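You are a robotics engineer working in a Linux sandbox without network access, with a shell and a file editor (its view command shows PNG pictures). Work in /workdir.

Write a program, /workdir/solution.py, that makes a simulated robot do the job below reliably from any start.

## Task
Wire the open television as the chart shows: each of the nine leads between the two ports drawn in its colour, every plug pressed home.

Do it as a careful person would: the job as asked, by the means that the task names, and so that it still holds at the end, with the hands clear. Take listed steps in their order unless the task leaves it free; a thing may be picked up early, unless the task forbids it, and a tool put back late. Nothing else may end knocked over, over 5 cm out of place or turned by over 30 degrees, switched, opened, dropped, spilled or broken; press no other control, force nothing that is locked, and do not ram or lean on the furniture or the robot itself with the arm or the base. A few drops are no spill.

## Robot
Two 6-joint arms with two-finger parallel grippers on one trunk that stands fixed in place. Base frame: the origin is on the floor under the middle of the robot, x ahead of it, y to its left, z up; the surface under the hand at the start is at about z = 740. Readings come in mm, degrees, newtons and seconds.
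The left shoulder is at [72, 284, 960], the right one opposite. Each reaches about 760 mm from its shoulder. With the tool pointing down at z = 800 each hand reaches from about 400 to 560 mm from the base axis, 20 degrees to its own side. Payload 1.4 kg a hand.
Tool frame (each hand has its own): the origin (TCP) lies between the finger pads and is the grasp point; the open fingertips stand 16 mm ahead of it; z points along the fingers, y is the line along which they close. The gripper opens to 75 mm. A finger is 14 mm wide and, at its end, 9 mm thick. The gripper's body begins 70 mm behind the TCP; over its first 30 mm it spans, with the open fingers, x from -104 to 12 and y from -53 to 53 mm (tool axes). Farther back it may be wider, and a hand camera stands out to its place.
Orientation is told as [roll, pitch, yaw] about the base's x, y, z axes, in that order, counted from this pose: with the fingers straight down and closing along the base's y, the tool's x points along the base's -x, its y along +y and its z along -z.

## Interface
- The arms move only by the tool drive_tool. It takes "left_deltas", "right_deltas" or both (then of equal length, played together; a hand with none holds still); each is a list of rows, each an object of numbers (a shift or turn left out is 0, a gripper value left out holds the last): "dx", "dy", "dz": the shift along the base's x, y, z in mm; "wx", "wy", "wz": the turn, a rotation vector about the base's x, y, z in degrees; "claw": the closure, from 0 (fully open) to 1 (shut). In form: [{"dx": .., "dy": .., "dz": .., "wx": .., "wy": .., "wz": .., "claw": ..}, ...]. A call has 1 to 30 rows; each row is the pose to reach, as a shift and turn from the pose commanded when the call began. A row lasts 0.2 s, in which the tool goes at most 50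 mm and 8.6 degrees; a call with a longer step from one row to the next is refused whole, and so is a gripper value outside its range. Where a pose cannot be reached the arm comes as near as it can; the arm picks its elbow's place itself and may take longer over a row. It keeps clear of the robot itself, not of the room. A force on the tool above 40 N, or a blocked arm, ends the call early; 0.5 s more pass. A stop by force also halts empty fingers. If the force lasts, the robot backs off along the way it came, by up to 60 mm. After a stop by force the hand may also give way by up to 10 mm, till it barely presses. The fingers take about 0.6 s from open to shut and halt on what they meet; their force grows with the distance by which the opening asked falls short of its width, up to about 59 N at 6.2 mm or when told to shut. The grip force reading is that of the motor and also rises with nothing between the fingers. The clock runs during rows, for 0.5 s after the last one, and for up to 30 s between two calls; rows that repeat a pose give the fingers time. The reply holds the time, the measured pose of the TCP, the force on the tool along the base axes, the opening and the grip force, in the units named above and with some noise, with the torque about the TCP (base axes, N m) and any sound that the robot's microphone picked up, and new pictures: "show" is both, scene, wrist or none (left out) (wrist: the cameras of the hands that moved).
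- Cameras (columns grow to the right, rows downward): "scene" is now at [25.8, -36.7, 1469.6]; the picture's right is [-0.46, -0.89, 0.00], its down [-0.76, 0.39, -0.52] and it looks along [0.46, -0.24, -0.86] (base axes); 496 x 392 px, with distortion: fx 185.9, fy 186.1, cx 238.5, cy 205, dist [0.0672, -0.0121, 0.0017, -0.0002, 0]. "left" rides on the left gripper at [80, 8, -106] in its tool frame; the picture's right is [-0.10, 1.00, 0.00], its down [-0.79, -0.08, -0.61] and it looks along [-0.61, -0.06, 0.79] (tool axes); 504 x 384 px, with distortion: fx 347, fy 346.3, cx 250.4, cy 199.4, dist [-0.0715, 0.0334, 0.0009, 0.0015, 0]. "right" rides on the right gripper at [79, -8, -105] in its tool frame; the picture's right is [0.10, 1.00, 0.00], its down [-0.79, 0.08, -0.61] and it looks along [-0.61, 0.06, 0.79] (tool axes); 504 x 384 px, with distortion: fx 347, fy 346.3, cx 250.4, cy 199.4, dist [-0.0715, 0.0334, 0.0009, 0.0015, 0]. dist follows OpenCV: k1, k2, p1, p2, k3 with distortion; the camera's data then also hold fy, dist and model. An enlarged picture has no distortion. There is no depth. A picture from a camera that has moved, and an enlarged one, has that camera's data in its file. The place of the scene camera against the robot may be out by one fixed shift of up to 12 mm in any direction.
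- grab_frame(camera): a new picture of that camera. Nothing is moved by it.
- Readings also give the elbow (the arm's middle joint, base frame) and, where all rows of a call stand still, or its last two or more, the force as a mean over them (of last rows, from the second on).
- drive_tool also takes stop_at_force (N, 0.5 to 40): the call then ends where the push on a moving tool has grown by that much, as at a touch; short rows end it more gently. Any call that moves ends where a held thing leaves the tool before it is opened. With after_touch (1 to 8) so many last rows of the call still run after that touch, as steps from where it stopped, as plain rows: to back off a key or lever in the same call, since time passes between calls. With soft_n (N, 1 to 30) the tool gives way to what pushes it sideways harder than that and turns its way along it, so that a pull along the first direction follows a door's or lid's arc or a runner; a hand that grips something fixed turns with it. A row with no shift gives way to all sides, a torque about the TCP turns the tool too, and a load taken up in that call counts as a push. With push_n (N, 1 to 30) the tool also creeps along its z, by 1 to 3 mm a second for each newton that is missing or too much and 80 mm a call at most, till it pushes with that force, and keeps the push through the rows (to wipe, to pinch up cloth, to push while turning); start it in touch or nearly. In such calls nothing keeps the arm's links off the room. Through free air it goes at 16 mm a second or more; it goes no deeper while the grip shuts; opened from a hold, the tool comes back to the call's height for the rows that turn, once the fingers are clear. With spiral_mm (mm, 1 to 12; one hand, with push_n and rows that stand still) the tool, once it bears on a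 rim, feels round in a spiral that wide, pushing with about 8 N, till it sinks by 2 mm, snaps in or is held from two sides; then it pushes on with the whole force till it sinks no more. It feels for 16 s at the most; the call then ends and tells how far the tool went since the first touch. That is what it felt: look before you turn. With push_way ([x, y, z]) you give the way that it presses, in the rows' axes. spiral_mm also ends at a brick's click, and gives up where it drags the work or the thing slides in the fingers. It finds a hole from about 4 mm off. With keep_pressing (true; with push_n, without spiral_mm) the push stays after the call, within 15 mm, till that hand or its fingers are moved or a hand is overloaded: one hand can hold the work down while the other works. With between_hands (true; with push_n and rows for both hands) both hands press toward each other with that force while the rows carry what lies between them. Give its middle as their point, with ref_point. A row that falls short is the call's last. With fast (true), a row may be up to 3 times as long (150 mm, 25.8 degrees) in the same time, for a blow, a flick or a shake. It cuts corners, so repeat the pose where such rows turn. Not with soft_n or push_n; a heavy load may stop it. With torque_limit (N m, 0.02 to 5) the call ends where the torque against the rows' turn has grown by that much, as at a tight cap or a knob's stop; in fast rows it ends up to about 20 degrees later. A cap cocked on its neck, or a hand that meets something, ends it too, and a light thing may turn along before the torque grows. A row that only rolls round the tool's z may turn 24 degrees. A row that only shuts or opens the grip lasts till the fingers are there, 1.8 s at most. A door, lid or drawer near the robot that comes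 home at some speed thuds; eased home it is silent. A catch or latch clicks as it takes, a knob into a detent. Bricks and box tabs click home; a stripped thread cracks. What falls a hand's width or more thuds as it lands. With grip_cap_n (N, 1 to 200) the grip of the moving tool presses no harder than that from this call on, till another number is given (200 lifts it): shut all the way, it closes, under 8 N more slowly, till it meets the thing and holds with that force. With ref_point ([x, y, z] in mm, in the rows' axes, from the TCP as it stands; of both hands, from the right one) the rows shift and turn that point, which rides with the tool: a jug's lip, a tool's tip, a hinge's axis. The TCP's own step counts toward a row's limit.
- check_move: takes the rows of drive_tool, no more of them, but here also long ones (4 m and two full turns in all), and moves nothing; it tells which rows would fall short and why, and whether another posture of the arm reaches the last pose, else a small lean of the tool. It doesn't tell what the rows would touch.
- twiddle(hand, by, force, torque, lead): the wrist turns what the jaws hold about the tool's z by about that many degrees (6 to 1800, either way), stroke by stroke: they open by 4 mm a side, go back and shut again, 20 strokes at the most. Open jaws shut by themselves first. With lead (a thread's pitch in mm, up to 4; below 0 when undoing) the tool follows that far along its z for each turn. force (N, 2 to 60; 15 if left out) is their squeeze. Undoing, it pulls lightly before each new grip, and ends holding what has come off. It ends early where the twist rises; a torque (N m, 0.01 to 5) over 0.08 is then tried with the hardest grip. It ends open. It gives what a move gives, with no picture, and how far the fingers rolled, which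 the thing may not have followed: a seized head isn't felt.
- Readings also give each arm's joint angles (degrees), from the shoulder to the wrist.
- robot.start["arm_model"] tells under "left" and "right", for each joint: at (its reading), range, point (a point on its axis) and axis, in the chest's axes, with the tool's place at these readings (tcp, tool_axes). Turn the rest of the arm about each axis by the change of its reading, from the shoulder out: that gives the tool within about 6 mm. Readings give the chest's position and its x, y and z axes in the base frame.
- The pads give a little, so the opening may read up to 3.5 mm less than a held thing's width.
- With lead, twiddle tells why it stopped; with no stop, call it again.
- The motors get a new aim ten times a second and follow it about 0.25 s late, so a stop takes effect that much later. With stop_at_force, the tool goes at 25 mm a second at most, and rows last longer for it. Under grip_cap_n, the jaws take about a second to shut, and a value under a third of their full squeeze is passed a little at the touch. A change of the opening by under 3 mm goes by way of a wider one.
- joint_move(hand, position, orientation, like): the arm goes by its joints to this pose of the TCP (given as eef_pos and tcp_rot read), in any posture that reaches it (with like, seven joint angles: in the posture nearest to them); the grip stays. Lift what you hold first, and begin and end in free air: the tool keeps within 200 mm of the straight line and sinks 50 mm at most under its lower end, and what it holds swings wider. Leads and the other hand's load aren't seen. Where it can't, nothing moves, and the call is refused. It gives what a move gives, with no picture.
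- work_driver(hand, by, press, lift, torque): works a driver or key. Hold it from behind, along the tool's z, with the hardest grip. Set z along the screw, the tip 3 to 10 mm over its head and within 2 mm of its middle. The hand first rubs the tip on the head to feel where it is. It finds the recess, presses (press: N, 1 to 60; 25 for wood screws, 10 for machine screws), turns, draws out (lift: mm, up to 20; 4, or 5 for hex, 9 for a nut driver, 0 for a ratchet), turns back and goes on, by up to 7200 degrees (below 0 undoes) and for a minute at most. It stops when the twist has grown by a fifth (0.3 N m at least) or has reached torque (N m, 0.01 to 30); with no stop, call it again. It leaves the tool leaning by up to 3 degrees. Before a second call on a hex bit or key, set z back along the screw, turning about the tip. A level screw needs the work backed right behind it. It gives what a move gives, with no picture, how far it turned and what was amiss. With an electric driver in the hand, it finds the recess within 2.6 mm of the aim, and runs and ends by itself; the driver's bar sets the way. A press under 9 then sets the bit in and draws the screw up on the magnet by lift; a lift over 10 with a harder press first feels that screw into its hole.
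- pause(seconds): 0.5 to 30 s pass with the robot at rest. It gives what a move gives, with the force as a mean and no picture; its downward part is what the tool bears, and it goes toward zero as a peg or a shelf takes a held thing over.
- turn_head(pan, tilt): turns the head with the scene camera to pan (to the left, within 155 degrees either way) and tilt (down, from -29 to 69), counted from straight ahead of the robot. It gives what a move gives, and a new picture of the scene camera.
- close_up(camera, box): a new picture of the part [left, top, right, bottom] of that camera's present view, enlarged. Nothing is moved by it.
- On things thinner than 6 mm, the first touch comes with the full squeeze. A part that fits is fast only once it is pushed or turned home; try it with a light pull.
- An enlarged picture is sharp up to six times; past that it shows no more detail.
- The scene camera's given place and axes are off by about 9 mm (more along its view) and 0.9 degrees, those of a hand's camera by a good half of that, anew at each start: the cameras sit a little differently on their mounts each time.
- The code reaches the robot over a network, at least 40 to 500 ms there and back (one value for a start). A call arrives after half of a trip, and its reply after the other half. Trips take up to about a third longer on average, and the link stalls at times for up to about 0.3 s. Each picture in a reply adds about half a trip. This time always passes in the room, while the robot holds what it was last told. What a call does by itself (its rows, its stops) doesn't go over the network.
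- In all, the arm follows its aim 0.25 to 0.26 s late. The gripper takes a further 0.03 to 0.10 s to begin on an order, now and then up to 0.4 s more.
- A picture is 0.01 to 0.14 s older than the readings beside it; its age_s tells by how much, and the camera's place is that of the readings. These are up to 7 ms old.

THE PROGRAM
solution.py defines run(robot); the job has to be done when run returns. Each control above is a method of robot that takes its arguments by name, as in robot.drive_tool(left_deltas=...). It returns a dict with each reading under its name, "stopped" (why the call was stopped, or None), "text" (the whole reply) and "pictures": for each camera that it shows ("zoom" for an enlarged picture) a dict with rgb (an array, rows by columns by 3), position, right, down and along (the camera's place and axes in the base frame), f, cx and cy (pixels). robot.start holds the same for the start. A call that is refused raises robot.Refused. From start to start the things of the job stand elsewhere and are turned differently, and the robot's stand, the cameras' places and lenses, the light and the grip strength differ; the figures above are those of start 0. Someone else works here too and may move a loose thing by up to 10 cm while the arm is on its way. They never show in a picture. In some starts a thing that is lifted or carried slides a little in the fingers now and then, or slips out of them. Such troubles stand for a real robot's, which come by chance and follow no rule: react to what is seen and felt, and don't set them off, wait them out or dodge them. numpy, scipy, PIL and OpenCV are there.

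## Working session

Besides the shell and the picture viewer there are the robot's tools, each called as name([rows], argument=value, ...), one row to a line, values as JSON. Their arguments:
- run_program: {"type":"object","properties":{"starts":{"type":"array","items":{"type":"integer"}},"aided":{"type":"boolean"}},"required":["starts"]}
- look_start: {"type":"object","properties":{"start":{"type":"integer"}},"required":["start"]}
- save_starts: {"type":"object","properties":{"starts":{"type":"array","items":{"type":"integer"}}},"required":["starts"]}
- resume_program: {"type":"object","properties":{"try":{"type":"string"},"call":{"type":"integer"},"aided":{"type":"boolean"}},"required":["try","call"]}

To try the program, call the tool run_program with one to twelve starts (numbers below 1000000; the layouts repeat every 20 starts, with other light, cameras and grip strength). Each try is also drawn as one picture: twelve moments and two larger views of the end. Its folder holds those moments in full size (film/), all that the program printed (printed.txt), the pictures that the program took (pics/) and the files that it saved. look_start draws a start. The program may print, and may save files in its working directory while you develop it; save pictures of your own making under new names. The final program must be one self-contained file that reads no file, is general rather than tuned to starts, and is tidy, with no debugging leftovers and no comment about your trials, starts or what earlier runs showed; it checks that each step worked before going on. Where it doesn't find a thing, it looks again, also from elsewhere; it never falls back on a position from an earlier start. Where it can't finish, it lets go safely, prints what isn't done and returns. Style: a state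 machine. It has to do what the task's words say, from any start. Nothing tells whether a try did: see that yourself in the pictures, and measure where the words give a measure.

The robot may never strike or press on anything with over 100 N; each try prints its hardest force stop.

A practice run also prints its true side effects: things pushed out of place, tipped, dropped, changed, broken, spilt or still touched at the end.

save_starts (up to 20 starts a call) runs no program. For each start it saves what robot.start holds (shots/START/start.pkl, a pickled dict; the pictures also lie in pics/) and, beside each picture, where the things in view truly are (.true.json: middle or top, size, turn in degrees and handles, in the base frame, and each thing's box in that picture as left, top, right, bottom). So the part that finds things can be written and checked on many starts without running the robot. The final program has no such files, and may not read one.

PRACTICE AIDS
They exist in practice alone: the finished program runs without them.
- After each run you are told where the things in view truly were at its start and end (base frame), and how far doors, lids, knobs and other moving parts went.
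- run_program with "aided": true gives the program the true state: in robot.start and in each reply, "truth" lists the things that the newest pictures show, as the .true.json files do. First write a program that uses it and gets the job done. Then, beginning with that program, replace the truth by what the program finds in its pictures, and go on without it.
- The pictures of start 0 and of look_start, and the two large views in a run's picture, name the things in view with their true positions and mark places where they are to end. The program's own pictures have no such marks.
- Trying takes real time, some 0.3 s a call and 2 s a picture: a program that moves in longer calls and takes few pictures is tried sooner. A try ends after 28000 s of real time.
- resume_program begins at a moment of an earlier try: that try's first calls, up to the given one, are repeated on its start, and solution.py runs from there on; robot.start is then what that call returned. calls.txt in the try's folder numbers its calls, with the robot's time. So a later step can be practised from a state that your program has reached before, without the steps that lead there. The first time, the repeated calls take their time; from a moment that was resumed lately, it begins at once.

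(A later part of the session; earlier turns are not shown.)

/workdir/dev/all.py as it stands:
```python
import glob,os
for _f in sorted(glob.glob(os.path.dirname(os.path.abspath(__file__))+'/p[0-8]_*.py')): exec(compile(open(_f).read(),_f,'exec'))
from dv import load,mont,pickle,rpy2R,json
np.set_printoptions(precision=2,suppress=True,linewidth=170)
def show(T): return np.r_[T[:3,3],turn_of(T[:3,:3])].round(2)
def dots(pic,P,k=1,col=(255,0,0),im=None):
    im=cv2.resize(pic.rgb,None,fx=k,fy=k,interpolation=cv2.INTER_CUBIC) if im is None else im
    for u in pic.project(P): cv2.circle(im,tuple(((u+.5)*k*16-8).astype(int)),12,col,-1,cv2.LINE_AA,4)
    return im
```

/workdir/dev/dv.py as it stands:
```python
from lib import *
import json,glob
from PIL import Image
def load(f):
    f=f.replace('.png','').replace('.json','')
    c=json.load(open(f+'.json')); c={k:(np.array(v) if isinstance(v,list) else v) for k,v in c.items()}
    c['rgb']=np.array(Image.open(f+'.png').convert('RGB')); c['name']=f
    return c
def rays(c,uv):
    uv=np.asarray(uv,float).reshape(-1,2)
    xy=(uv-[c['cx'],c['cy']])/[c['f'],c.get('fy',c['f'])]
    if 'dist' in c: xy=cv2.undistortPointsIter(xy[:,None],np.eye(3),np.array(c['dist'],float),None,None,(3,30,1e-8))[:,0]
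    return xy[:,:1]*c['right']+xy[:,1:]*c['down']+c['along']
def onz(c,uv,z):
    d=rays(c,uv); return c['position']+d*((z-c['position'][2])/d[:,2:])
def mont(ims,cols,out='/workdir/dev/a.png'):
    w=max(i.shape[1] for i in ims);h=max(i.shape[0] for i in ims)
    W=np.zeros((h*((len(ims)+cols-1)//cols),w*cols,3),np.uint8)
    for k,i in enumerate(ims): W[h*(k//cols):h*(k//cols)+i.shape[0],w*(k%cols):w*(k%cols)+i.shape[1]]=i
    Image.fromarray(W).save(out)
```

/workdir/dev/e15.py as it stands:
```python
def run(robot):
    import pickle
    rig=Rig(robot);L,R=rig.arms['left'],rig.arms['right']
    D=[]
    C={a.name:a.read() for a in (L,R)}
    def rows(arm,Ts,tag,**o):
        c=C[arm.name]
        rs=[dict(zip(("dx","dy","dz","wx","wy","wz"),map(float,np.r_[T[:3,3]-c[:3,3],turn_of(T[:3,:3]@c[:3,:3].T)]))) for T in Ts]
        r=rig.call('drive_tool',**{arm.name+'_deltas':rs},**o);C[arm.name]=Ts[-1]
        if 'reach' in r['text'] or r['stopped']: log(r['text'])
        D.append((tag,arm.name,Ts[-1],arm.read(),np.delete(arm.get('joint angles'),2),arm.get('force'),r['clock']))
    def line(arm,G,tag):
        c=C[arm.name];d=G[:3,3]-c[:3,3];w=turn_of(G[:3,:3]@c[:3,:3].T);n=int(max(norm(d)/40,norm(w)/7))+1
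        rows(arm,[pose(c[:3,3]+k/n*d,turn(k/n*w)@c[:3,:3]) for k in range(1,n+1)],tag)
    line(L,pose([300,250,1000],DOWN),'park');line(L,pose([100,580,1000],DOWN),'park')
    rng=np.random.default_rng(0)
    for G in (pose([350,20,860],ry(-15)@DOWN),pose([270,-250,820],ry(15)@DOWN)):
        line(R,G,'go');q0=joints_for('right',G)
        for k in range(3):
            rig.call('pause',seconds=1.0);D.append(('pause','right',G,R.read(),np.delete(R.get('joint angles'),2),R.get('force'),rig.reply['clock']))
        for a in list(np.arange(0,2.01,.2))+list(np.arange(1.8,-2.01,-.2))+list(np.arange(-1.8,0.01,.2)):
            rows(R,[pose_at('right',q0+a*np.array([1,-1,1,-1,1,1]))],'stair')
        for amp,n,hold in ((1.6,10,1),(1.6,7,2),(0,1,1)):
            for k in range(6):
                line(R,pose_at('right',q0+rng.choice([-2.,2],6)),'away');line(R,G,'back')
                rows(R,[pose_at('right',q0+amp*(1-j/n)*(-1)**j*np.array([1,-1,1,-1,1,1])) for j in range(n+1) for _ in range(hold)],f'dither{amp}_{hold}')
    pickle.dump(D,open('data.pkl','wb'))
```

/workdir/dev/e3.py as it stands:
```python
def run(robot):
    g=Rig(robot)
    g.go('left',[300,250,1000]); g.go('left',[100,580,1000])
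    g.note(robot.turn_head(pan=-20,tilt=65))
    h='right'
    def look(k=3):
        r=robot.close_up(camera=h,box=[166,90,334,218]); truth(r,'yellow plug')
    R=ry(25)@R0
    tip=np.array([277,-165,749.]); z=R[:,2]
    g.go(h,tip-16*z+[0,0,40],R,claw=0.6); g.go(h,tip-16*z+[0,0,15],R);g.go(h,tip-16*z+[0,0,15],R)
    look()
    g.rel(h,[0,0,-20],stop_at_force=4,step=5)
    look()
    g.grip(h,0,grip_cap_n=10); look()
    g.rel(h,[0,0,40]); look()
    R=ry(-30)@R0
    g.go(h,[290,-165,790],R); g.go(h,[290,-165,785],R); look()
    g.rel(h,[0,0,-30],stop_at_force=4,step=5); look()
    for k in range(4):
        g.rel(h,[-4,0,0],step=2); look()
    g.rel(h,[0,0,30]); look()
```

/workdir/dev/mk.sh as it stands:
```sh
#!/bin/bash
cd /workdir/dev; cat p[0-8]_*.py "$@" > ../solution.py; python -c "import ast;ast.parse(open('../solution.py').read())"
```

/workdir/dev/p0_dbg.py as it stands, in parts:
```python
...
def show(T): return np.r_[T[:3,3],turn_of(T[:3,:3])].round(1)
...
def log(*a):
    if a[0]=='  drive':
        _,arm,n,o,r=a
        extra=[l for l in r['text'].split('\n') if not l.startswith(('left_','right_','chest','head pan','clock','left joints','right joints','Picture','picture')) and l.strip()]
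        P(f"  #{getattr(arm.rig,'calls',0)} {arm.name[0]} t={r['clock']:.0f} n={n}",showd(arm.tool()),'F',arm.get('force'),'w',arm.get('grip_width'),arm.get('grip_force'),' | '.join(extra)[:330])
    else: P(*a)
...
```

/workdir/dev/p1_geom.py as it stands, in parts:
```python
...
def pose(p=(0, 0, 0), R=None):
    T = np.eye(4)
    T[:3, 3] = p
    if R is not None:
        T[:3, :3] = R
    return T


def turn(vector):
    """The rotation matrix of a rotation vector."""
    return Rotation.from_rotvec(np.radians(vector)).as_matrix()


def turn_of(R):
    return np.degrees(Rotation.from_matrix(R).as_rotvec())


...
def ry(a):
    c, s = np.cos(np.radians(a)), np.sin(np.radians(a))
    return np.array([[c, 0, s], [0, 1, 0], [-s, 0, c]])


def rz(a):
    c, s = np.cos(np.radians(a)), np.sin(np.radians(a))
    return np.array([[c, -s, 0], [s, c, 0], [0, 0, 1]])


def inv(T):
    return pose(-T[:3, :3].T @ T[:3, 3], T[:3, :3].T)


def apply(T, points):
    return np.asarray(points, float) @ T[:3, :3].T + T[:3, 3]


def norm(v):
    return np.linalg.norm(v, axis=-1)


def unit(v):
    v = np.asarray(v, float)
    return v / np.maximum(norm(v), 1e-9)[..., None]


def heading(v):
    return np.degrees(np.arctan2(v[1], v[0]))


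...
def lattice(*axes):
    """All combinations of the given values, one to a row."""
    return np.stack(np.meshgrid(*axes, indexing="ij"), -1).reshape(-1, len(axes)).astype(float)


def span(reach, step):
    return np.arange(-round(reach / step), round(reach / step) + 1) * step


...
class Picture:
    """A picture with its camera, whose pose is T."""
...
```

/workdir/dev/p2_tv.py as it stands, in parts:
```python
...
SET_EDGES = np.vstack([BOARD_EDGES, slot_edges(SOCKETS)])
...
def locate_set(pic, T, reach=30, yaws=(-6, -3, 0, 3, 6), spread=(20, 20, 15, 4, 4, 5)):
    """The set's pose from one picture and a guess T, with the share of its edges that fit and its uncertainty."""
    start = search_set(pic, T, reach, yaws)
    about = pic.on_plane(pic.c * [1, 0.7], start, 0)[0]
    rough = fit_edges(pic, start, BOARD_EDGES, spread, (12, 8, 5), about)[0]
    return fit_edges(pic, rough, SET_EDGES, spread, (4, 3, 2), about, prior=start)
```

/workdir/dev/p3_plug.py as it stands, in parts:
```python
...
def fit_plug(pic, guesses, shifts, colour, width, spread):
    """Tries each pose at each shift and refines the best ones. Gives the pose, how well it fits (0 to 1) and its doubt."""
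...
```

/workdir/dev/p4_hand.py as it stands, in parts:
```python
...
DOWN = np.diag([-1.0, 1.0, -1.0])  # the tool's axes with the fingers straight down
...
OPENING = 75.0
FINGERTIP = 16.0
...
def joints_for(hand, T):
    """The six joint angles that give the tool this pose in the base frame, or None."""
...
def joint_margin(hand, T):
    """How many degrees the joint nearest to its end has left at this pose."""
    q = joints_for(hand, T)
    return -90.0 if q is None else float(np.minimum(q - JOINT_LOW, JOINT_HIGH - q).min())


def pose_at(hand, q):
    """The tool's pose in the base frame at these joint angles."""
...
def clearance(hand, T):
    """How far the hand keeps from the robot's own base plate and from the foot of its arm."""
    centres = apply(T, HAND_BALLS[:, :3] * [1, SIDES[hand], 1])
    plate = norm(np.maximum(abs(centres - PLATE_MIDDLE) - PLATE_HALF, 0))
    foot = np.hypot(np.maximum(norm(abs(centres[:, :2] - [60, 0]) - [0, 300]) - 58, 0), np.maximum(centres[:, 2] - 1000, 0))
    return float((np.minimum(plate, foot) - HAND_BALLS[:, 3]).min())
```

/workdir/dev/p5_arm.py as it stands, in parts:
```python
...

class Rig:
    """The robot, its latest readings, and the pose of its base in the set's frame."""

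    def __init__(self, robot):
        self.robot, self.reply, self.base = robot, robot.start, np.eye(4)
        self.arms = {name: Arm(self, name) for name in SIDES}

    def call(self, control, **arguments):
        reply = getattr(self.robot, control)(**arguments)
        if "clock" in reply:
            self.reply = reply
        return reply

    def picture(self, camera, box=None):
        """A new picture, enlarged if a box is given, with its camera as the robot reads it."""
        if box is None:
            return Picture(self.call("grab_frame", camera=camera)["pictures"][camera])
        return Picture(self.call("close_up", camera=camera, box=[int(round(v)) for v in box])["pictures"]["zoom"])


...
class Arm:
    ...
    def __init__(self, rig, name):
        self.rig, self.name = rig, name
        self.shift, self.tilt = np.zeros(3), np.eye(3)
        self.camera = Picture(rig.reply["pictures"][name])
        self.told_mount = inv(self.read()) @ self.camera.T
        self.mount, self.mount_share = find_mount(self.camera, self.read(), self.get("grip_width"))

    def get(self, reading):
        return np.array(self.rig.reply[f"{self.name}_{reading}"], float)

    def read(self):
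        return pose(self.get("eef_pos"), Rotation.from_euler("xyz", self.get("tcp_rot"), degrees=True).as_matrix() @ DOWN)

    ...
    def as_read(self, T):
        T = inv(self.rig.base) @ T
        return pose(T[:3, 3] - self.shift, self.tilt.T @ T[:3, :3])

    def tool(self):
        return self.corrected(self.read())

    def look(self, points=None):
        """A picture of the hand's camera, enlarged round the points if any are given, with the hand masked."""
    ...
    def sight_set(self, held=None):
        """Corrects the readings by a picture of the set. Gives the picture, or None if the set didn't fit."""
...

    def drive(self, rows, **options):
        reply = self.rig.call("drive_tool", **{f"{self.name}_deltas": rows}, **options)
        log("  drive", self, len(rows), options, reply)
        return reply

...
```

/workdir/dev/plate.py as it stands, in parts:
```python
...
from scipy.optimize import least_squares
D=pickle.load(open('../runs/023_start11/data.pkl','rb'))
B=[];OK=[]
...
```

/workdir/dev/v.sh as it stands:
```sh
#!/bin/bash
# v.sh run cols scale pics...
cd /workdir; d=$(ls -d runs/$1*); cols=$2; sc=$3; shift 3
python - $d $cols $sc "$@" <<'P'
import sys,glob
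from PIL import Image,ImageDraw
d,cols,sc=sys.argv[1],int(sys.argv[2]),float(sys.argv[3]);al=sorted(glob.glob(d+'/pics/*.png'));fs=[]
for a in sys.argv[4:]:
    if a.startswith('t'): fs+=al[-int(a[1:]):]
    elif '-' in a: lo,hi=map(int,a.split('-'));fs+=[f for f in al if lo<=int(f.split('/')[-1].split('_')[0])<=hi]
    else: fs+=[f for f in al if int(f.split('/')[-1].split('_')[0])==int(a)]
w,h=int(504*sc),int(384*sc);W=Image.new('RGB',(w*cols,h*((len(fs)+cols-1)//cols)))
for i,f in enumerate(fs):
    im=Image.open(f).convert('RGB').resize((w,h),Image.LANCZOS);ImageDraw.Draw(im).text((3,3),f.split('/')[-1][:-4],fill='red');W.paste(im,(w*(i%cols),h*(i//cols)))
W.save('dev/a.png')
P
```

```bash
cd /workdir/dev; python - <<'E'
s=open('p5_arm.py').read()
i=s.index("    def drive(self, rows")
s=s[:i]+'''    def joints(self, T):
        return joints_for(self.name, self.as_read(T))

    def room(self, T):
        """How well the arm reaches a pose: below zero it is too near a joint's end or the robot's own body."""
        T = self.as_read(T)
        return min(joint_margin(self.name, T) - 3, (clearance(self.name, T) - 10) / 2)

    def follow(self, track, opening=None, **options):
        """Commands one row for each pose, given as the arm reads it. Gives the text of the replies."""
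        text = ""
        for first in range(0, len(track), 30):
            batch = track[first:first + 30]
            steps = [np.r_[T[:3, 3] - self.aim[:3, 3], turn_of(T[:3, :3] @ self.aim[:3, :3].T)] for T in batch]
            rows = [dict(zip(("dx", "dy", "dz", "wx", "wy", "wz"), map(float, step))) for step in steps]
            if opening is not None:
                rows[0]["claw"] = 1 - opening / OPENING
            reply = self.rig.call("drive_tool", **{f"{self.name}_deltas": rows}, **options)
            self.aim, text = batch[-1], text + reply["text"]
            log("  drive", self, len(rows), options, reply)
            if reply["stopped"] or "out of reach" in reply["text"]:
                self.aim = self.read()
                break
        return text

    def track(self, goals, pace):
        """The way through the poses with all joints turning evenly, in steps of so many mm at most."""
        track, last = [], self.aim
        for goal in map(self.as_read, goals):
            a, b = joints_for(self.name, last), joints_for(self.name, goal)

            def between(k):
                if a is None or b is None:
                    spin = turn_of(goal[:3, :3] @ last[:3, :3].T)
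                    return pose((1 - k) * last[:3, 3] + k * goal[:3, 3], turn(k * spin) @ last[:3, :3])
                return pose_at(self.name, (1 - k) * a + k * b)

            steps = [inv(between(k)) @ between(k + 0.1) for k in np.arange(10) / 10]
            count = int(10 * max(max(norm(T[:3, 3]) / pace, norm(turn_of(T[:3, :3])) / 7.5) for T in steps)) + 1
            track += [between(k / count) for k in range(1, count + 1)]
            last = goal
        return track

    def move(self, *goals, pace=40.0, **options):
        return self.follow(self.track(goals, pace), **options)

    def shaken(self, read, strength):
        q = joints_for(self.name, read)
        return read if q is None else pose_at(self.name, q + strength * DEAD_BAND)

    def settle(self, goal, tolerance=1.0, tries=3, pace=20.0, **options):
        """Goes to a pose in free air and works the joints' friction off by a dying shake. Gives the miss."""
        for _ in range(tries):
            track = self.track([goal], pace)
            self.follow(track + [self.shaken(track[-1], s) for s in SHAKE], **options)
            miss = self.read()[:3, 3] - self.aim[:3, 3]
            self.aim = pose(miss * (1 if norm(miss) > 2.5 else 0.5)) @ self.aim
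            spin = turn_of(self.read()[:3, :3] @ self.aim[:3, :3].T)
            self.aim[:3, :3] = turn(spin * (1 if norm(spin) > 1 else 0.5)) @ self.aim[:3, :3]
            if norm(miss) < tolerance:
                break
        return norm(miss)

    def grip(self, opening, force=None):
        self.follow([self.aim], opening, **({} if force is None else {"grip_cap_n": force}))
        return self.get("grip_width")
'''
s=s.replace("        self.camera = Picture(","        self.aim = self.read()\n        self.camera = Picture(")
s=s.replace("class Rig:","""DEAD_BAND = np.array([0.25, -0.45, 0.45, -0.35, 0.32, 0.32])  # how far friction holds each joint off its aim
SHAKE = np.array([2.6, -2.3, 2.0, -1.7, 1.4, -1.1, 0.8, -0.5, 0.2, 0])


class Rig:""",1)
open('p5_arm.py','w').write(s)
E
cat > ecommon.py <<'E'

import pickle
def setup(robot):
    rig=Rig(robot);L,R=rig.arms['left'],rig.arms['right']
    L.move(pose([300,250,1000],DOWN),pose([100,580,1000],DOWN))
    rig.call('turn_head',pan=-5,tilt=62)
    pic=rig.picture('scene')
    T,share,d=locate_set(pic,pose([270,-20,788]),reach=120,yaws=span(12,3),spread=(20,20,10,1,1,5))
    log('set',show(T),share);rig.base=inv(T)
    return rig,L,R
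_call=Rig.call
def call(self,control,**k):
    self.calls=getattr(self,'calls',0)+1
    self.last=_call(self,control,**k);return self.last
Rig.call=call
def trs(rig,col): return [(t['centre'],t['yaw'],t['tilt']) for t in rig.last.get('truth',[]) if t['name']==col+' plug']
def held_truth(arm,col):
    ts=trs(arm.rig,col);p=arm.read()[:3,3]
    return min(ts,key=lambda t:norm(t[0]-p)) if ts else None
def true_plug(rig,things,col,i=0):
    t=sorted([t for t in things if t['name']==col+' plug'],key=lambda t:t['centre'][0])[i];a=rz(t['yaw'])@[0,-1 if i==0 else 1,0]
    return rig.base@pose(np.array(t['centre'])+12*a,rz(heading(-a))@ry(-90))
DATA=[]
def zoomhand(arm,col,w,tag='',H=None):
    pic=arm.look(apply(arm.tool(),lattice([-20,16],[-16,16],[0,38])))
    t=held_truth(arm,col)
    DATA.append(dict(n=arm.rig.calls,tag=tag,col=col,w=w,H=H,mount=arm.mount,tool=arm.tool(),base=arm.rig.base,truth=t,opening=float(arm.get('grip_width')),rgb=pic.rgb,f=pic.f,c=pic.c))
    pickle.dump(DATA,open('data.pkl','wb'));log('   zoom',arm.rig.calls,tag,t)
    return t
def pick(arm,P,col,w,lean=25,force=8,u=5,side=0,flip=False):
    def grasp(P):
        a=unit(P[:3,2]*[1,1,0]);R=rz(heading(a if flip else -a))@ry(-lean if flip else lean)@DOWN
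        return pose(apply(P,[0,side,-15.5])-u*a-[0,0,4.5],R)@pose([-7.3 if flip else 7.3,0,-FINGERTIP])
    arm.move(pose([0,0,110])@grasp(P),pose([0,0,50])@grasp(P),opening=w+8)
    for h,reach in ((50,30),(18,6)):
        pic=arm.look(apply(P,lattice([0],[-reach-12,reach+12],[-24-reach,reach])))
        G=[pose(P[:3,3],rz(a)@P[:3,:3]) for a in (-6,0,6)]
        P,sh,d=fit_plug(pic,G,lattice(span(reach,1.5),span(reach,1.5),[-8,0,8] if h>20 else [0]),col,w,(10,10,10,3,3,3))
        log('plug',P[:3,3],heading(P[:3,2]),round(sh,2))
        arm.settle(pose([0,0,18 if h>20 else 10])@grasp(P),2)
    arm.move(pose([0,0,-8])@grasp(P),pace=5)
    assert arm.grip(0,force)>5
    T=arm.tool();low=apply(T,lattice([-7.3,7.3],[0],[16]))[:,2].min()
    a=unit(P[:3,2]*[1,1,0]);c=apply(P,[0,0,-12]);log('floor by touch',low,'by sight',c[2]-4.5);c[2]=low+4.5
    H=inv(T)@pose(c+12*a,rz(heading(-a))@ry(-90))
    al=np.degrees(np.arctan2(H[0,2],H[2,2]));H=pose(H[:3,3]*[1,0,1],ry(al));log('H',show(H))
    zoomhand(arm,col,w,'picked',H)
    arm.move(pose([0,0,40])@T)
    return H
def alpha(H): return np.degrees(np.arctan2(H[0,2],H[2,2]))
RP=16.5
def turned(H,a):
    c=apply(H,[0,0,-RP]);return pose(c,ry(a))@pose([0,0,RP])
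def pivot(arm,H,col,w,S,lean,end=0,force=2,ztip=-6.5,zoom=False):
    Rm=ry(lean)@DOWN;c=apply(H,[0,0,-RP]);th=alpha(H)+lean;s=np.sign(th-end)
    def centre(t):
        t=np.radians(s*t);return S+[s*(6.5+2.5*np.cos(t)+(RP-1)*np.sin(t)),0,ztip+RP*np.cos(t)]
    def at(p): return pose(p-Rm@c,Rm)
    arm.move(at(centre(th)+[4*s,0,35]));arm.sight_set(H)
    arm.settle(at(centre(th)+[4*s,0,0]),1.2);arm.grip(0,force)
    ts=np.linspace(th,end,30);arc=np.array([centre(t) for t in ts]);lead=6
    now=th
    for k in range(12):
        nxt=end if abs(now-end)<14 else now-14*s
        arm.move(at(centre(nxt)-[lead*s,0,0]),pace=2.5)
        p=apply(arm.tool(),c);new=ts[np.argmin(abs(arc[:,0]-p[0]))]
        t=zoomhand(arm,col,w,'pivot') if zoom else held_truth(arm,col)
        log('     piv',round(nxt),'lead',round(lead,1),'geom',round(new),p-centre(new),'true',t and t[2])
        if abs(new-end)<5: break
        lead+=np.clip(0.7*s*(p[0]-centre(nxt)[0]),0,4) if abs(now-new)<9 else 0
        now=new
    T=arm.tool();arm.move(pose([4*s,0,2])@T,pose([4*s,0,16])@T,pace=8);arm.grip(0,200)
    return turned(H,new-lean)
def insert(arm,H,S,gap=3):
    G=pose(S,DOWN)@inv(H)
    arm.move(pose([0,0,12])@G);arm.sight_set(H)
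    arm.settle(pose([0,0,gap])@G,0.8,4)
    tr=[arm.shaken(arm.as_read(pose([0,0,gap-0.7*(k+1)])@G),1.4*(-1)**k) for k in range(28)]
    t=arm.follow(tr+[arm.as_read(pose([0,0,gap-19.6])@G)])
    log('  tip',apply(arm.tool()@H,[0,0,0])-S,'snap' in t)
    return G,t
E
cat > e17.py <<'E'
def run(robot):
    rig,L,R=setup(robot);things=robot.start['truth']
    R.move(pose([100,0,110],DOWN));R.sight_set()
    for col,w,lean,plean,S,force in (('yellow',11,25,-10,(70,52),2),('blue',18,15,-10,(124,98),2),('brown',14,10,-5,(104,-36),1)):
        log('LEAD',col)
        S=np.r_[S,0.]
        H=pick(R,true_plug(rig,things,col),col,w,lean,side=-2*(col=='yellow'))
        R.move(pose([30,-120,120],ry(-10)@DOWN),pose(S+[10,0,70],ry(plean)@DOWN));R.sight_set(H)
        H=pivot(R,H,col,w,S,plean,force=force,zoom=True)
        t=zoomhand(R,col,w,'after',H)
        G,t=insert(R,H,S)
        zoomhand(R,col,w,'inserted',H)
        R.move(pose([0,0,-26])@G,pace=3);zoomhand(R,col,w,'pressed',H)
        R.move(pose([0,0,-8])@G);R.grip(w+10);R.move(pose([0,0,30])@G,pose([0,0,90])@G);R.look()
    R.move(pose([-100,-400,150],DOWN));rig.picture('scene',(130,150,370,290))
E
./mk.sh ecommon.py e17.py
```

```text
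(no output)
```

run_program(starts=[11], aided=true)

```text
start 11: the program crashed; ended at 180 s after 119 calls; force stops 2, the hardest at 44 N; side effects: tw brown a is still touched; picture: runs/024_start11/film.png
truly, at the start (base frame, mm): yellow lead middle [401.0, -225.0, 746.0]; yellow plug middle [289.0, -212.0, 748.0], turned -97.0 degrees; yellow plug middle [513.0, -239.0, 748.0], turned -97.0 degrees; blue lead middle [397.0, -260.0, 746.0]; blue plug middle [284.0, -246.0, 748.0], turned -97.0 degrees; blue plug middle [509.0, -274.0, 748.0], turned -97.0 degrees; brown lead middle [392.0, -295.0, 746.0]; brown plug middle [280.0, -281.0, 748.0], turned -97.0 degrees; brown plug middle [505.0, -308.0, 748.0], turned -97.0 degrees; green lead middle [388.0, -329.0, 746.0]; green plug middle [276.0, -316.0, 748.0], turned -97.0 degrees; green plug middle [500.0, -343.0, 748.0], turned -97.0 degrees; white lead middle [384.0, -364.0, 746.0]; white plug middle [272.0, -351.0, 748.0], turned -97.0 degrees; white plug middle [496.0, -378.0, 748.0], turned -97.0 degrees; pink lead middle [380.0, -399.0, 746.0]
truly, at the end (base frame, mm): yellow lead middle [406.0, -66.0, 786.0]; yellow plug middle [342.0, 20.0, 777.0], turned -121.0 degrees; blue lead middle [467.0, -19.0, 786.0]; blue plug middle [402.0, 58.0, 785.0], turned -98.0 degrees; blue plug middle [495.0, -125.0, 775.0], turned -177.0 degrees; brown lead middle [394.0, -282.0, 746.0]; brown plug middle [282.0, -267.0, 748.0], turned -96.0 degrees; brown plug middle [506.0, -300.0, 748.0], turned -98.0 degrees; green lead middle [390.0, -321.0, 746.0]; green plug middle [278.0, -305.0, 748.0], turned -98.0 degrees; green plug middle [502.0, -334.0, 748.0], turned -97.0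 degrees; white lead middle [385.0, -356.0, 746.0]; white plug middle [273.0, -340.0, 748.0], turned -98.0 degrees; white plug middle [497.0, -369.0, 748.0], turned -97.0 degrees; pink lead middle [380.0, -390.0, 746.0]; pink plug middle [268.0, -374.0, 748.0], turned -98.0 degrees
Traceback (most recent call last):
  File "solution.py", line 749, in run
    H=pick(R,true_plug(rig,things,col),col,w,lean,side=-2*(col=='yellow'))
  File "solution.py", line 703, in pick
    assert arm.grip(0,force)>5
           ^^^^^^^^^^^^^^^^^^^
AssertionError
```

```bash
cd /workdir/dev; cut -c1-200 ../runs/024_start11/log.txt | grep -v "zoom .* pivot" | head -150
```

```text
  #1 l t=6 n=19 [  98.5  580.1 1003.1    0.6    0.6   -0.1] F [-0.9 -3.8 -1.7] w 74.9 0.2 
set [308.1 -38.6 797.2   0.2   0.1   0.1] 0.715174658617968
  #4 r t=11 n=11 [ 97.8   0.2 111.3   0.4   0.4   0.5] F [-5.  -4.1 -1.9] w 75.1 0.1 
sight [-3.3 14.9 -7.2 -1.3 -2.2 -2. ] 0.97 [0.1 0.1 0.2 0.1 0.2 0.1]
LEAD yellow
  #6 r t=15 n=9 [ -10.4 -177.9   17.3    1.4   24.9   -6.9] F [0.  0.7 1. ] w 19.3 0.1 
plug [ -27.8 -155.6  -44.3] 173.2973803613611 0.84
  #8 r t=19 n=12 [  -7.5 -159.8  -13.7    1.4   25.1   -6.6] F [-0.1 -0.1  0.2] w 19.3 0.1 
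plug [ -28.  -157.   -35.3] 173.9796636745909 0.83
  #10 r t=23 n=11 [  -7.4 -161.5  -13.3    1.4   24.9   -6.1] F [0.1 0.5 0.6] w 19.3 0.0 
  #11 r t=24 n=4 [  -7.8 -160.7  -19.8    1.2   25.5   -6. ] F [-2.8 -2.   7.6] w 19.3 0.0 
  #12 r t=26 n=1 [  -8.1 -159.3  -21.2    1.5   25.9   -6.1] F [1.1 0.4 4.8] w 10.2 22.8 
floor by touch -38.77188213371208 by sight -40.54628187067671
H [12.4  0.  20.6  0.  64.1  0. ]
   zoom 13 picked ([289.0, -211.0, 748.0], -96.0, 90)
  #14 r t=28 n=2 [  -8.3 -159.1   17.1    1.6   26.1   -5.9] F [ 0.5 -0.1 -0.7] w 10.2 23.3 
  #15 r t=31 n=10 [77.3 52.9 70.8 -0.  -9.9  0.2] F [ 4.1  2.5 -0.6] w 10.2 22.9 
sight [ 0.1 -0.3 -0.7  0.2  0.2  0.2] 0.89 [0.1 0.1 0.2 0.1 0.1 0.1]
  #17 r t=33 n=1 [85.  52.3 51.5 -0.4 -9.5 -0. ] F [-2.5 -1.8 -0.7] w 10.2 23.1 
sight [ 1.5  1.4 -0.3 -0.1 -0.  -0.3] 0.9 [0.1 0.1 0.2 0.1 0.1 0.1]
  #19 r t=37 n=12 [89.5 52.1 15.9  0.  -9.9  0.1] F [-0.3 -0.7  0.4] w 10.2 23.8 
  #20 r t=38 n=1 [89.5 52.1 15.9  0.  -9.9  0.1] F [ 0.7 -0.1  0.2] w 10.2 22.8 
  #21 r t=40 n=5 [ 84.1  51.9  16.4   0.3 -10.8  -0.2] F [ 6.5  2.4 -0.5] w 10.2 22.9 
     piv 40 lead 6 geom 43 [ 0.1 -0.1 -1.8] true 55
  #23 r t=42 n=2 [ 83.9  52.1  17.3   0.3 -11.2  -0.3] F [ 3.4  0.5 -1. ] w 10.2 22.8 
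     piv 29 lead 6 geom 43 [-0.   0.1 -0.9] true 54
  #25 r t=43 n=1 [ 83.5  52.3  18.6   0.6 -11.6  -0.4] F [ 4.7  2.3 -0.7] w 10.2 23.2 
     piv 29 lead 7.9 geom 41 [-0.   0.4  0.1] true 54
  #27 r t=44 n=1 [ 83.   52.3  19.    0.5 -12.   -0.5] F [ 5.   1.7 -0.3] w 10.2 23.0 
     piv 27 lead 9.5 geom 39 [-0.1  0.4  0.2] true 53
  #29 r t=46 n=1 [ 83.   52.6  19.4   0.6 -12.3  -0.6] F [ 6.5  3.  -1.4] w 10.2 22.9 
     piv 25 lead 11.2 geom 39 [-0.   0.7  0.6] true 53
  #31 r t=48 n=1 [ 82.6  52.6  19.3   0.6 -12.6  -0.7] F [4.3 0.6 0.7] w 10.2 22.8 
     piv 25 lead 13.2 geom 37 [-0.   0.7  0.2] true 53
  #33 r t=49 n=1 [ 82.3  52.6  19.8   0.6 -12.9  -0.7] F [ 4.8  1.8 -1.1] w 10.2 22.8 
     piv 23 lead 14.9 geom 35 [0.1 0.7 0.4] true 52
  #35 r t=51 n=1 [ 81.6  52.6  20.2   0.5 -13.3  -0.8] F [3.9 0.8 0.6] w 10.2 22.5 
     piv 21 lead 16.8 geom 34 [-0.1  0.7  0.6] true 52
  #37 r t=52 n=1 [ 81.3  52.6  20.7   0.7 -13.7  -0.9] F [ 7.4  2.8 -1. ] w 10.2 23.3 
     piv 20 lead 18.6 geom 32 [0.  0.7 0.8] true 51
  #39 r t=54 n=1 [ 70.1  54.6  22.8   0.7 -12.5  -0.2] F [2.4 0.1 1.8] w 10.2 22.8 
     piv 18 lead 20.5 geom 0 [-3.7  2.8  0.3] true 53
  #41 r t=56 n=5 [ 70.7  54.6  33.8   0.5 -11.9  -0. ] F [ 0.8  0.8 -1.4] w 10.2 22.2 
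  #42 r t=58 n=1 [ 71.4  54.4  35.5   0.5 -12.   -0. ] F [ 0.1  1.6 -1.3] w 9.2 58.0 
   zoom 43 after ([376.0, 6.0, 808.0], -90.0, 53)
  #44 r t=59 n=1 [ 63.7  51.5  38.9  -0.4 -10.2   0.2] F [1.7 2.1 0.1] w 9.2 58.3 
sight [-0.6 -0.4  0.   0.1  0.   0.1] 0.84 [0.2 0.2 0.2 0.1 0.1 0.1]
  #46 r t=63 n=11 [64.5 51.4 32.2 -0.2 -9.9  0.2] F [-0.4  0.1  0. ] w 9.2 58.0 
  #47 r t=66 n=11 [ 65.4  52.1  31.7  -0.1 -10.   -0. ] F [ 0.3  0.2 -1. ] w 9.2 57.9 
  #48 r t=73 n=29 [ 65.5  53.4  20.9   0.4 -10.4   0.1] F [0.9 1.1 1.8] w 9.2 58.1 
  tip [ 0.5  1.7 -8.3] False
   zoom 49 inserted ([371.0, 4.0, 794.0], -90.0, 55)
  #50 r t=75 n=4 [ 66.2  53.7  20.1   0.5 -10.5   0.1] F [0.  0.5 7.3] w 9.2 58.0 
   zoom 51 pressed ([371.0, 5.0, 793.0], -90.0, 55)
  #52 r t=76 n=1 [ 64.6  53.   21.7   0.3 -10.1  -0. ] F [ 0.5  0.9 -0.7] w 9.2 58.5 
  #53 r t=78 n=1 [ 64.   52.7  21.8   0.1 -10.   -0. ] F [-1.5 -0.5 -0.3] w 20.4 0.0 
  #54 r t=79 n=3 [ 64.5  51.6 114.9  -0.4  -9.4   0. ] F [-3.2 -4.  -1.7] w 20.4 0.0 
LEAD blue
  #56 r t=83 n=11 [ -16.7 -207.    15.     0.4   14.8   -7. ] F [-0.4  0.1  0.9] w 25.5 0.2 
plug [ -34.7 -190.7  -39.6] 173.23661686329342 0.97
  #58 r t=87 n=12 [ -17.4 -192.7   -8.9    1.    14.9   -6.7] F [0.6 0.4 0.3] w 25.5 0.1 
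plug [ -35.1 -191.6  -35.5] 173.25794706661324 0.92
  #60 r t=91 n=11 [ -17.5 -193.5  -13.1    1.    14.8   -6.6] F [-1.3  0.4  0.6] w 25.5 0.0 
  #61 r t=93 n=4 [ -16.8 -193.   -23.8    0.9   14.9   -6.5] F [2.4 0.  5.5] w 25.5 0.3 
  #62 r t=95 n=1 [ -16.9 -193.7  -23.8    0.7   15.2   -6.6] F [0.6 0.1 5.1] w 17.3 8.7 
floor by touch -41.147198855108314 by sight -40.41749663064076
H [14.3 -0.  17.2  0.  74.8  0. ]
   zoom 63 picked ([284.0, -247.0, 749.0], -97.0, 90)
  #64 r t=96 n=2 [ -18.4 -193.8   14.1    0.7   15.3   -6.6] F [-1.2 -0.2 -1.7] w 17.3 8.4 
  #65 r t=99 n=11 [129.9  86.8  70.4  -0.4  -9.3  -0.2] F [-1.5 -1.6  0.6] w 17.3 7.9 right hand out of reach, approached as far as the arm can: row 11 (row 11: joint 4 at its end (1 is at the shoulde
sight [-16.5   9.8 -17.2  -2.8  -3.3   0.6] 0.93 [0.2 0.1 0.3 0.1 0.2 0.1]
  #67 r t=101 n=2 [142.9  97.5  76.2   1.9 -12.2  -0.4] F [1.1 0.9 0.4] w 17.3 8.6 right hand out of reach, approached as far as the arm can: row 1 (row 1: the arm can't take that pose from this postu
sight [ 16.4 -21.5  -4.1   2.2  -0.6  -1. ] 0.26 [0.4 0.3 0.4 0.3 0.3 0.3]
  #69 r t=105 n=14 [144.9  99.4  38.    0.8 -11.1   0.1] F [-2.4 -1.3  4.9] w 17.3 8.1 
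  #70 r t=107 n=12 [147.7 100.8  36.    1.3 -11.5   0.4] F [ 0.6 -0.6  9.4] w 17.7 7.9 right hand out of reach, approached as far as the arm can: row 2 (row 2: the arm can't take that pose from this p
  #71 r t=108 n=1 [147.5 100.2  35.2   1.3 -11.3   0.3] F [-2.  -2.5  9.3] w 17.7 6.1 
  #72 r t=111 n=11 [146.1 101.2  34.2   2.  -11.8  -0.4] F [-2.8 -4.8 14.8] w 17.7 6.3 
     piv 51 lead 6 geom 65 [ 4.7  3.6 21.4] true 76
  #74 r t=113 n=2 [145.6 101.   34.1   2.2 -11.9  -0.4] F [-2.  -4.7 16.1] w 17.7 5.8 
     piv 51 lead 10.0 geom 65 [ 4.2  3.5 21.3] true 76
  #76 r t=115 n=2 [145.2 101.2  34.4   2.3 -12.6  -0.7] F [ 2.7 -0.4 17.2] w 17.7 5.9 
     piv 51 lead 14.0 geom 65 [ 4.   3.7 21.7] true 75
  #78 r t=117 n=2 [144.3 101.1  34.6   2.5 -13.2  -0.8] F [ 4.7  0.6 17. ] w 17.7 6.1 
     piv 51 lead 17.8 geom 65 [ 3.2  3.6 21.9] true 74
  #80 r t=118 n=2 [143.9 101.1  34.4   2.5 -13.7  -0.9] F [ 3.3 -1.6 16.7] w 17.7 6.0 
     piv 51 lead 21.1 geom 65 [ 2.9  3.6 21.8] true 74
  #82 r t=120 n=2 [143.5 101.4  34.1   2.4 -14.3  -1.1] F [ 2.5 -0.6 15.9] w 17.7 6.4 
     piv 51 lead 24.2 geom 65 [ 2.6  3.9 21.5] true 73
  #84 r t=122 n=2 [143.1 101.3  34.    2.6 -14.8  -1.2] F [ 3.8 -0.8 16. ] w 17.7 6.2 
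     piv 51 lead 27.1 geom 65 [ 2.3  3.8 21.4] true 73
  #86 r t=124 n=2 [143.  101.1  33.9   2.6 -15.2  -1.3] F [ 4.4 -2.8 15.7] w 17.7 6.5 
     piv 51 lead 29.8 geom 65 [ 2.3  3.6 21.4] true 72
  #88 r t=126 n=2 [142.7 101.1  33.8   2.6 -15.6  -1.5] F [ 4.  -2.  16.4] w 17.7 6.5 
     piv 51 lead 32.5 geom 65 [ 2.1  3.6 21.3] true 72
  #90 r t=127 n=2 [142.4 101.2  34.1   2.6 -16.1  -1.7] F [ 3.1 -2.  16.2] w 17.7 6.5 
     piv 51 lead 35.0 geom 65 [ 1.9  3.7 21.7] true 71
  #92 r t=129 n=1 [142.2 101.2  34.    2.6 -16.5  -1.8] F [ 4.6 -1.7 16. ] w 17.7 6.3 
     piv 51 lead 37.4 geom 65 [ 1.8  3.7 21.6] true 71
  #94 r t=131 n=1 [142.  101.2  34.    2.6 -16.9  -1.9] F [ 4.6 -3.  16.3] w 17.7 6.5 
     piv 51 lead 39.7 geom 65 [ 1.7  3.6 21.6] true 71
  #96 r t=134 n=9 [146.5  99.4  35.3   2.  -16.5  -2.2] F [-5.3 -3.9  5.3] w 17.7 6.6 
  #97 r t=136 n=1 [146.2 100.2  35.1   2.  -16.6  -2.3] F [-2.9 -3.4  5.9] w 16.6 58.5 
   zoom 98 after ([436.0, 41.0, 793.0], -91.0, 71)
  #99 r t=139 n=10 [127.5 110.4  57.3  -1.5 -78.1  -0.8] F [-3.4 -6.7 28.8] w 16.6 57.9 
sight [ -3.8  18.2 -10.3  -5.5  -0.1  -2.5] 0.16 [ 9.6 19.8 13.   0.3  0.3  0.5]
  #101 r t=142 n=11 [127.8 109.5  57.8  -2.2 -79.2  -0.7] F [-6.5 -9.3 32.2] w 16.6 58.0 
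  #102 r t=144 n=13 [127.4 107.5  62.7  -3.4 -79.7  -0. ] F [-1.3 -0.8  1.3] w 16.6 57.5 stops so far: 1, the hardest at 44 N | stopped in row 3 (right hand): the force on the tool passed its limit at
  #103 r t=150 n=29 [124.4 116.1  52.4   2.1 -78.5   0.4] F [-5.8 -8.2 25.4] w 16.6 58.5 stops so far: 1, the hardest at 44 N
  tip [14.4 18.9 35. ] False
   zoom 104 inserted ([419.0, 55.0, 824.0], -89.0, 11)
  #105 r t=153 n=4 [124.1 117.1  52.1   1.2 -79.    1.1] F [-9.1 -9.9 32.1] w 16.6 58.1 stops so far: 1, the hardest at 44 N
   zoom 106 pressed ([419.0, 56.0, 825.0], -89.0, 11)
  #107 r t=154 n=1 [124.2 115.9  53.5   1.7 -78.8   0.4] F [-3.8 -6.2 21.4] w 16.6 58.2 stops so far: 1, the hardest at 44 N
  #108 r t=156 n=1 [124.2 115.8  53.6   1.8 -78.8   0.4] F [-4.3 -5.7 22.2] w 27.4 0.1 stops so far: 1, the hardest at 44 N
  #109 r t=157 n=3 [110.2  97.9  99.1   0.7 -74.2  -0.2] F [ 0.9  1.5 -1.4] w 27.4 0.0 stops so far: 1, the hardest at 44 N
LEAD brown
  #111 r t=162 n=16 [ -23.3 -241.3    8.6    1.1   10.4   -8.1] F [ 0.7 -0.1  1.9] w 21.4 0.0 stops so far: 1, the hardest at 44 N
plug [ -15.5 -212.4  -36.5] 176.17811919609997 0.37
  #113 r t=166 n=13 [ -13.5 -224.     5.7   -2.    14.5   -3.9] F [ 2.1 -2.4 10.9] w 21.3 0.1 stops so far: 1, the hardest at 44 N
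  #114 r t=170 n=12 [ -13.3 -222.5    4.7   -2.    13.3   -3.1] F [-1.5 -4.6 16.4] w 21.1 0.0 stops so far: 1, the hardest at 44 N
  #115 r t=173 n=11 [ -12.9 -221.4    4.    -2.    13.3   -3.1] F [ 0.4 -6.7 24.4] w 20.9 0.0 stops so far: 1, the hardest at 44 N
plug [ -13.9 -206.1  -36.8] 176.50175697837744 0.18
  #117 r t=175 n=12 [ -25.2 -226.    13.2   -4.2   17.    -1.7] F [-2.5 -0.2  0.6] w 22.3 0.1 stops so far: 2, the hardest at 44 N | stopped in row 4 (right hand): the force on the tool passed its lim
  #118 r t=178 n=12 [ -15.5 -222.1    4.4   -2.9   15.2   -2.5] F [ 1.9 -6.  27.3] w 19.5 0.1 stops so far: 2, the hardest at 44 N
  #119 r t=180 n=1 [ -15.1 -212.5    3.6   -0.6   15.5   -3.4] F [ 0.8 -2.5 27.7] w 0.1 44.8 stops so far: 2, the hardest at 44 N
```

```bash
cd /workdir; ls runs/024_start11/pics/*right.png | sed 's/.*\///' | tr '\n' ' '; dev/v.sh 024 3 1.1 $(ls runs/024_start11/pics/*right.png | sed 's/.*\///;s/_.*//' | tail -6 | sed 's/^0*//')
```

```text
000_right.png 006_right.png 020_right.png 022_right.png 053_right.png 066_right.png 080_right.png 082_right.png 119_right.png 131_right.png 
```

View /workdir/dev/a.png

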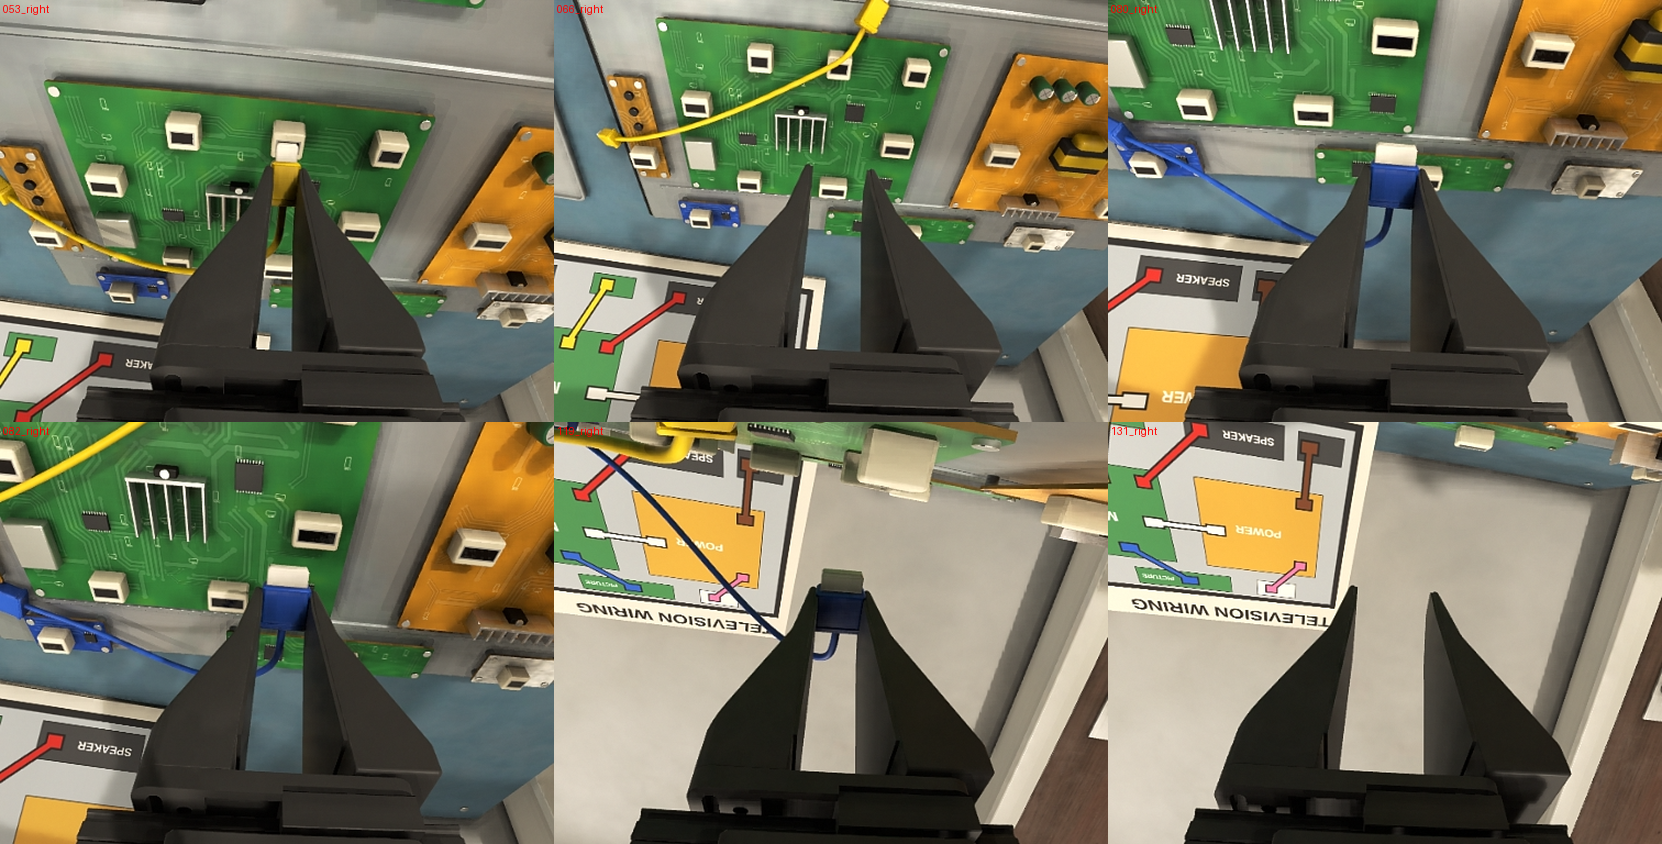

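```bash
cd /workdir/dev; grep -E "^(6[4-9]|70) " ../runs/024_start11/calls.txt | cut -c1-200; cat > t.py <<'E'
from all import *
G=pose([303,-48,787.5]);ims=[]
for n in ('053','066','080','082'):
    c=load(f'../runs/024_start11/pics/{n}_right.png');pic=Picture(c)
    T,sh,d=locate_set(pic,G,reach=50);print(n,c.get('age_s'),pic.eye,show(T),sh,show(inv(T)@pic.T))
    ims.append(dots(pic,apply(T,SET_EDGES[:,:3])))
mont(ims,2)
E
python t.py
```

```text
64 96.3 s drive_tool
65 99.4 s drive_tool
66 99.7 s grab_frame
67 101.0 s drive_tool
68 101.4 s grab_frame
69 105.4 s drive_tool
70 106.7 s drive_tool
053 0.031 [277.6  -6.2 921.7] [302.77 -49.88 786.81  -1.05   2.33  -1.68] 0.7215202534070579 [-31.88  40.38 134.5   93.76 104.17  45.07]
066 0.029 [278.1  -5.4 999.1] [299.07 -51.73 786.48  -1.13   2.09  -1.47] 0.8506327392309391 [-29.84  41.48 212.56  94.73 104.62  44.56]
080 0.039 [344.1  30.3 949.8] [281.86 -62.5  784.84  -3.8    5.67  -1.47] 0.8566062864193247 [ 43.08  82.83 176.02  94.39 102.18  48.77]
082 0.033 [344.2  31.6 940. ] [301.76 -46.29 791.17  -1.07   2.14  -1.51] 0.7342723232641208 [ 34.79  76.09 151.71  94.81 105.09  43.28]
```

```bash
cd /workdir/dev; python - <<'E'
s=open('ecommon.py').read()
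s=s.replace("lean=25,force=8,","lean=25,force=2,").replace("    assert arm.grip(0,force)>5\n","""    for k in range(3):
        assert arm.grip(0,force)>5
        if arm.get('grip_force')<4: break
        arm.grip(w+5)
""").replace(";arm.grip(0,force)\n    ts","\n    ts")
s=s.replace("arm.move(pose([0,0,-8])@grasp(P),pace=5)","arm.move(pose([0,0,-5])@grasp(P),pace=5)")
s=s.replace("    G=pose(S,DOWN)@inv(H)\n","    G=pose(S,DOWN)@inv(H);assert arm.room(G)>0\n")
open('ecommon.py','w').write(s)
s=open('e17.py').read()
s=s.replace("(('yellow',11,25,-10,(70,52),2),('blue',18,15,-10,(124,98),2),('brown',14,10,-5,(104,-36),1))","(('yellow',11,25,-10,(70,52),2),('blue',18,15,-12,(168,58),2),('brown',14,10,-5,(104,-36),1),('green',11,10,-10,(70,6),1))")
s=s.replace("H=pick(R,true_plug(rig,things,col),col,w,lean,","H=pick(R,true_plug(rig,things,col),col,w,lean,force,").replace("pose(S+[10,0,70]","pose(S+[10,0,55]")
s=s.replace("        G,t=insert","        if t[2]>20: R.move(pose([-30,-300-10*w,30],DOWN));R.grip(30);continue\n        G,t=insert")
open('e17.py','w').write(s)
E
./mk.sh ecommon.py e17.py
```

```text
(no output)
```

run_program(starts=[0], aided=true)

```text
start 0: the program ran to its end; ended at 194 s after 155 calls; force stops 0; side effects: none; picture: runs/025_start0/film.png
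truly, at the start (base frame, mm): yellow lead middle [388.0, -165.0, 746.0]; yellow plug middle [275.0, -165.0, 748.0], turned -90.0 degrees; yellow plug middle [501.0, -165.0, 748.0], turned -90.0 degrees; blue lead middle [388.0, -200.0, 746.0]; blue plug middle [275.0, -200.0, 748.0], turned -90.0 degrees; blue plug middle [501.0, -200.0, 748.0], turned -90.0 degrees; brown lead middle [388.0, -235.0, 746.0]; brown plug middle [275.0, -235.0, 748.0], turned -90.0 degrees; brown plug middle [501.0, -235.0, 748.0], turned -90.0 degrees; green lead middle [388.0, -270.0, 746.0]; green plug middle [275.0, -270.0, 748.0], turned -90.0 degrees; green plug middle [501.0, -270.0, 748.0], turned -90.0 degrees; white lead middle [388.0, -305.0, 746.0]; white plug middle [275.0, -305.0, 748.0], turned -90.0 degrees; white plug middle [501.0, -305.0, 748.0], turned -90.0 degrees; pink lead middle [388.0, -340.0, 746.0]
truly, at the end (base frame, mm): yellow lead middle [273.0, -345.0, 748.0]; yellow plug middle [177.0, -369.0, 718.0], turned -76.0 degrees; yellow plug middle [376.0, -302.0, 749.0], turned -61.0 degrees; blue lead middle [498.0, 0.0, 799.0]; blue plug middle [424.0, 41.0, 797.0], turned -89.0 degrees; blue plug middle [569.0, -67.0, 747.0], turned -144.0 degrees; brown lead middle [335.0, -433.0, 752.0]; brown plug middle [227.0, -462.0, 746.0], turned -76.0 degrees; brown plug middle [443.0, -400.0, 750.0], turned -71.0 degrees; green lead middle [387.0, -275.0, 746.0]; green plug middle [274.0, -273.0, 748.0], turned -90.0 degrees; green plug middle [500.0, -281.0, 748.0], turned -94.0 degrees; white lead middle [387.0, -312.0, 746.0]; white plug middle [274.0, -308.0, 748.0], turned -95.0 degrees; white plug middle [500.0, -307.0, 748.0], turned -85.0 degrees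; pink lead middle [387.0, -341.0, 746.0]
```

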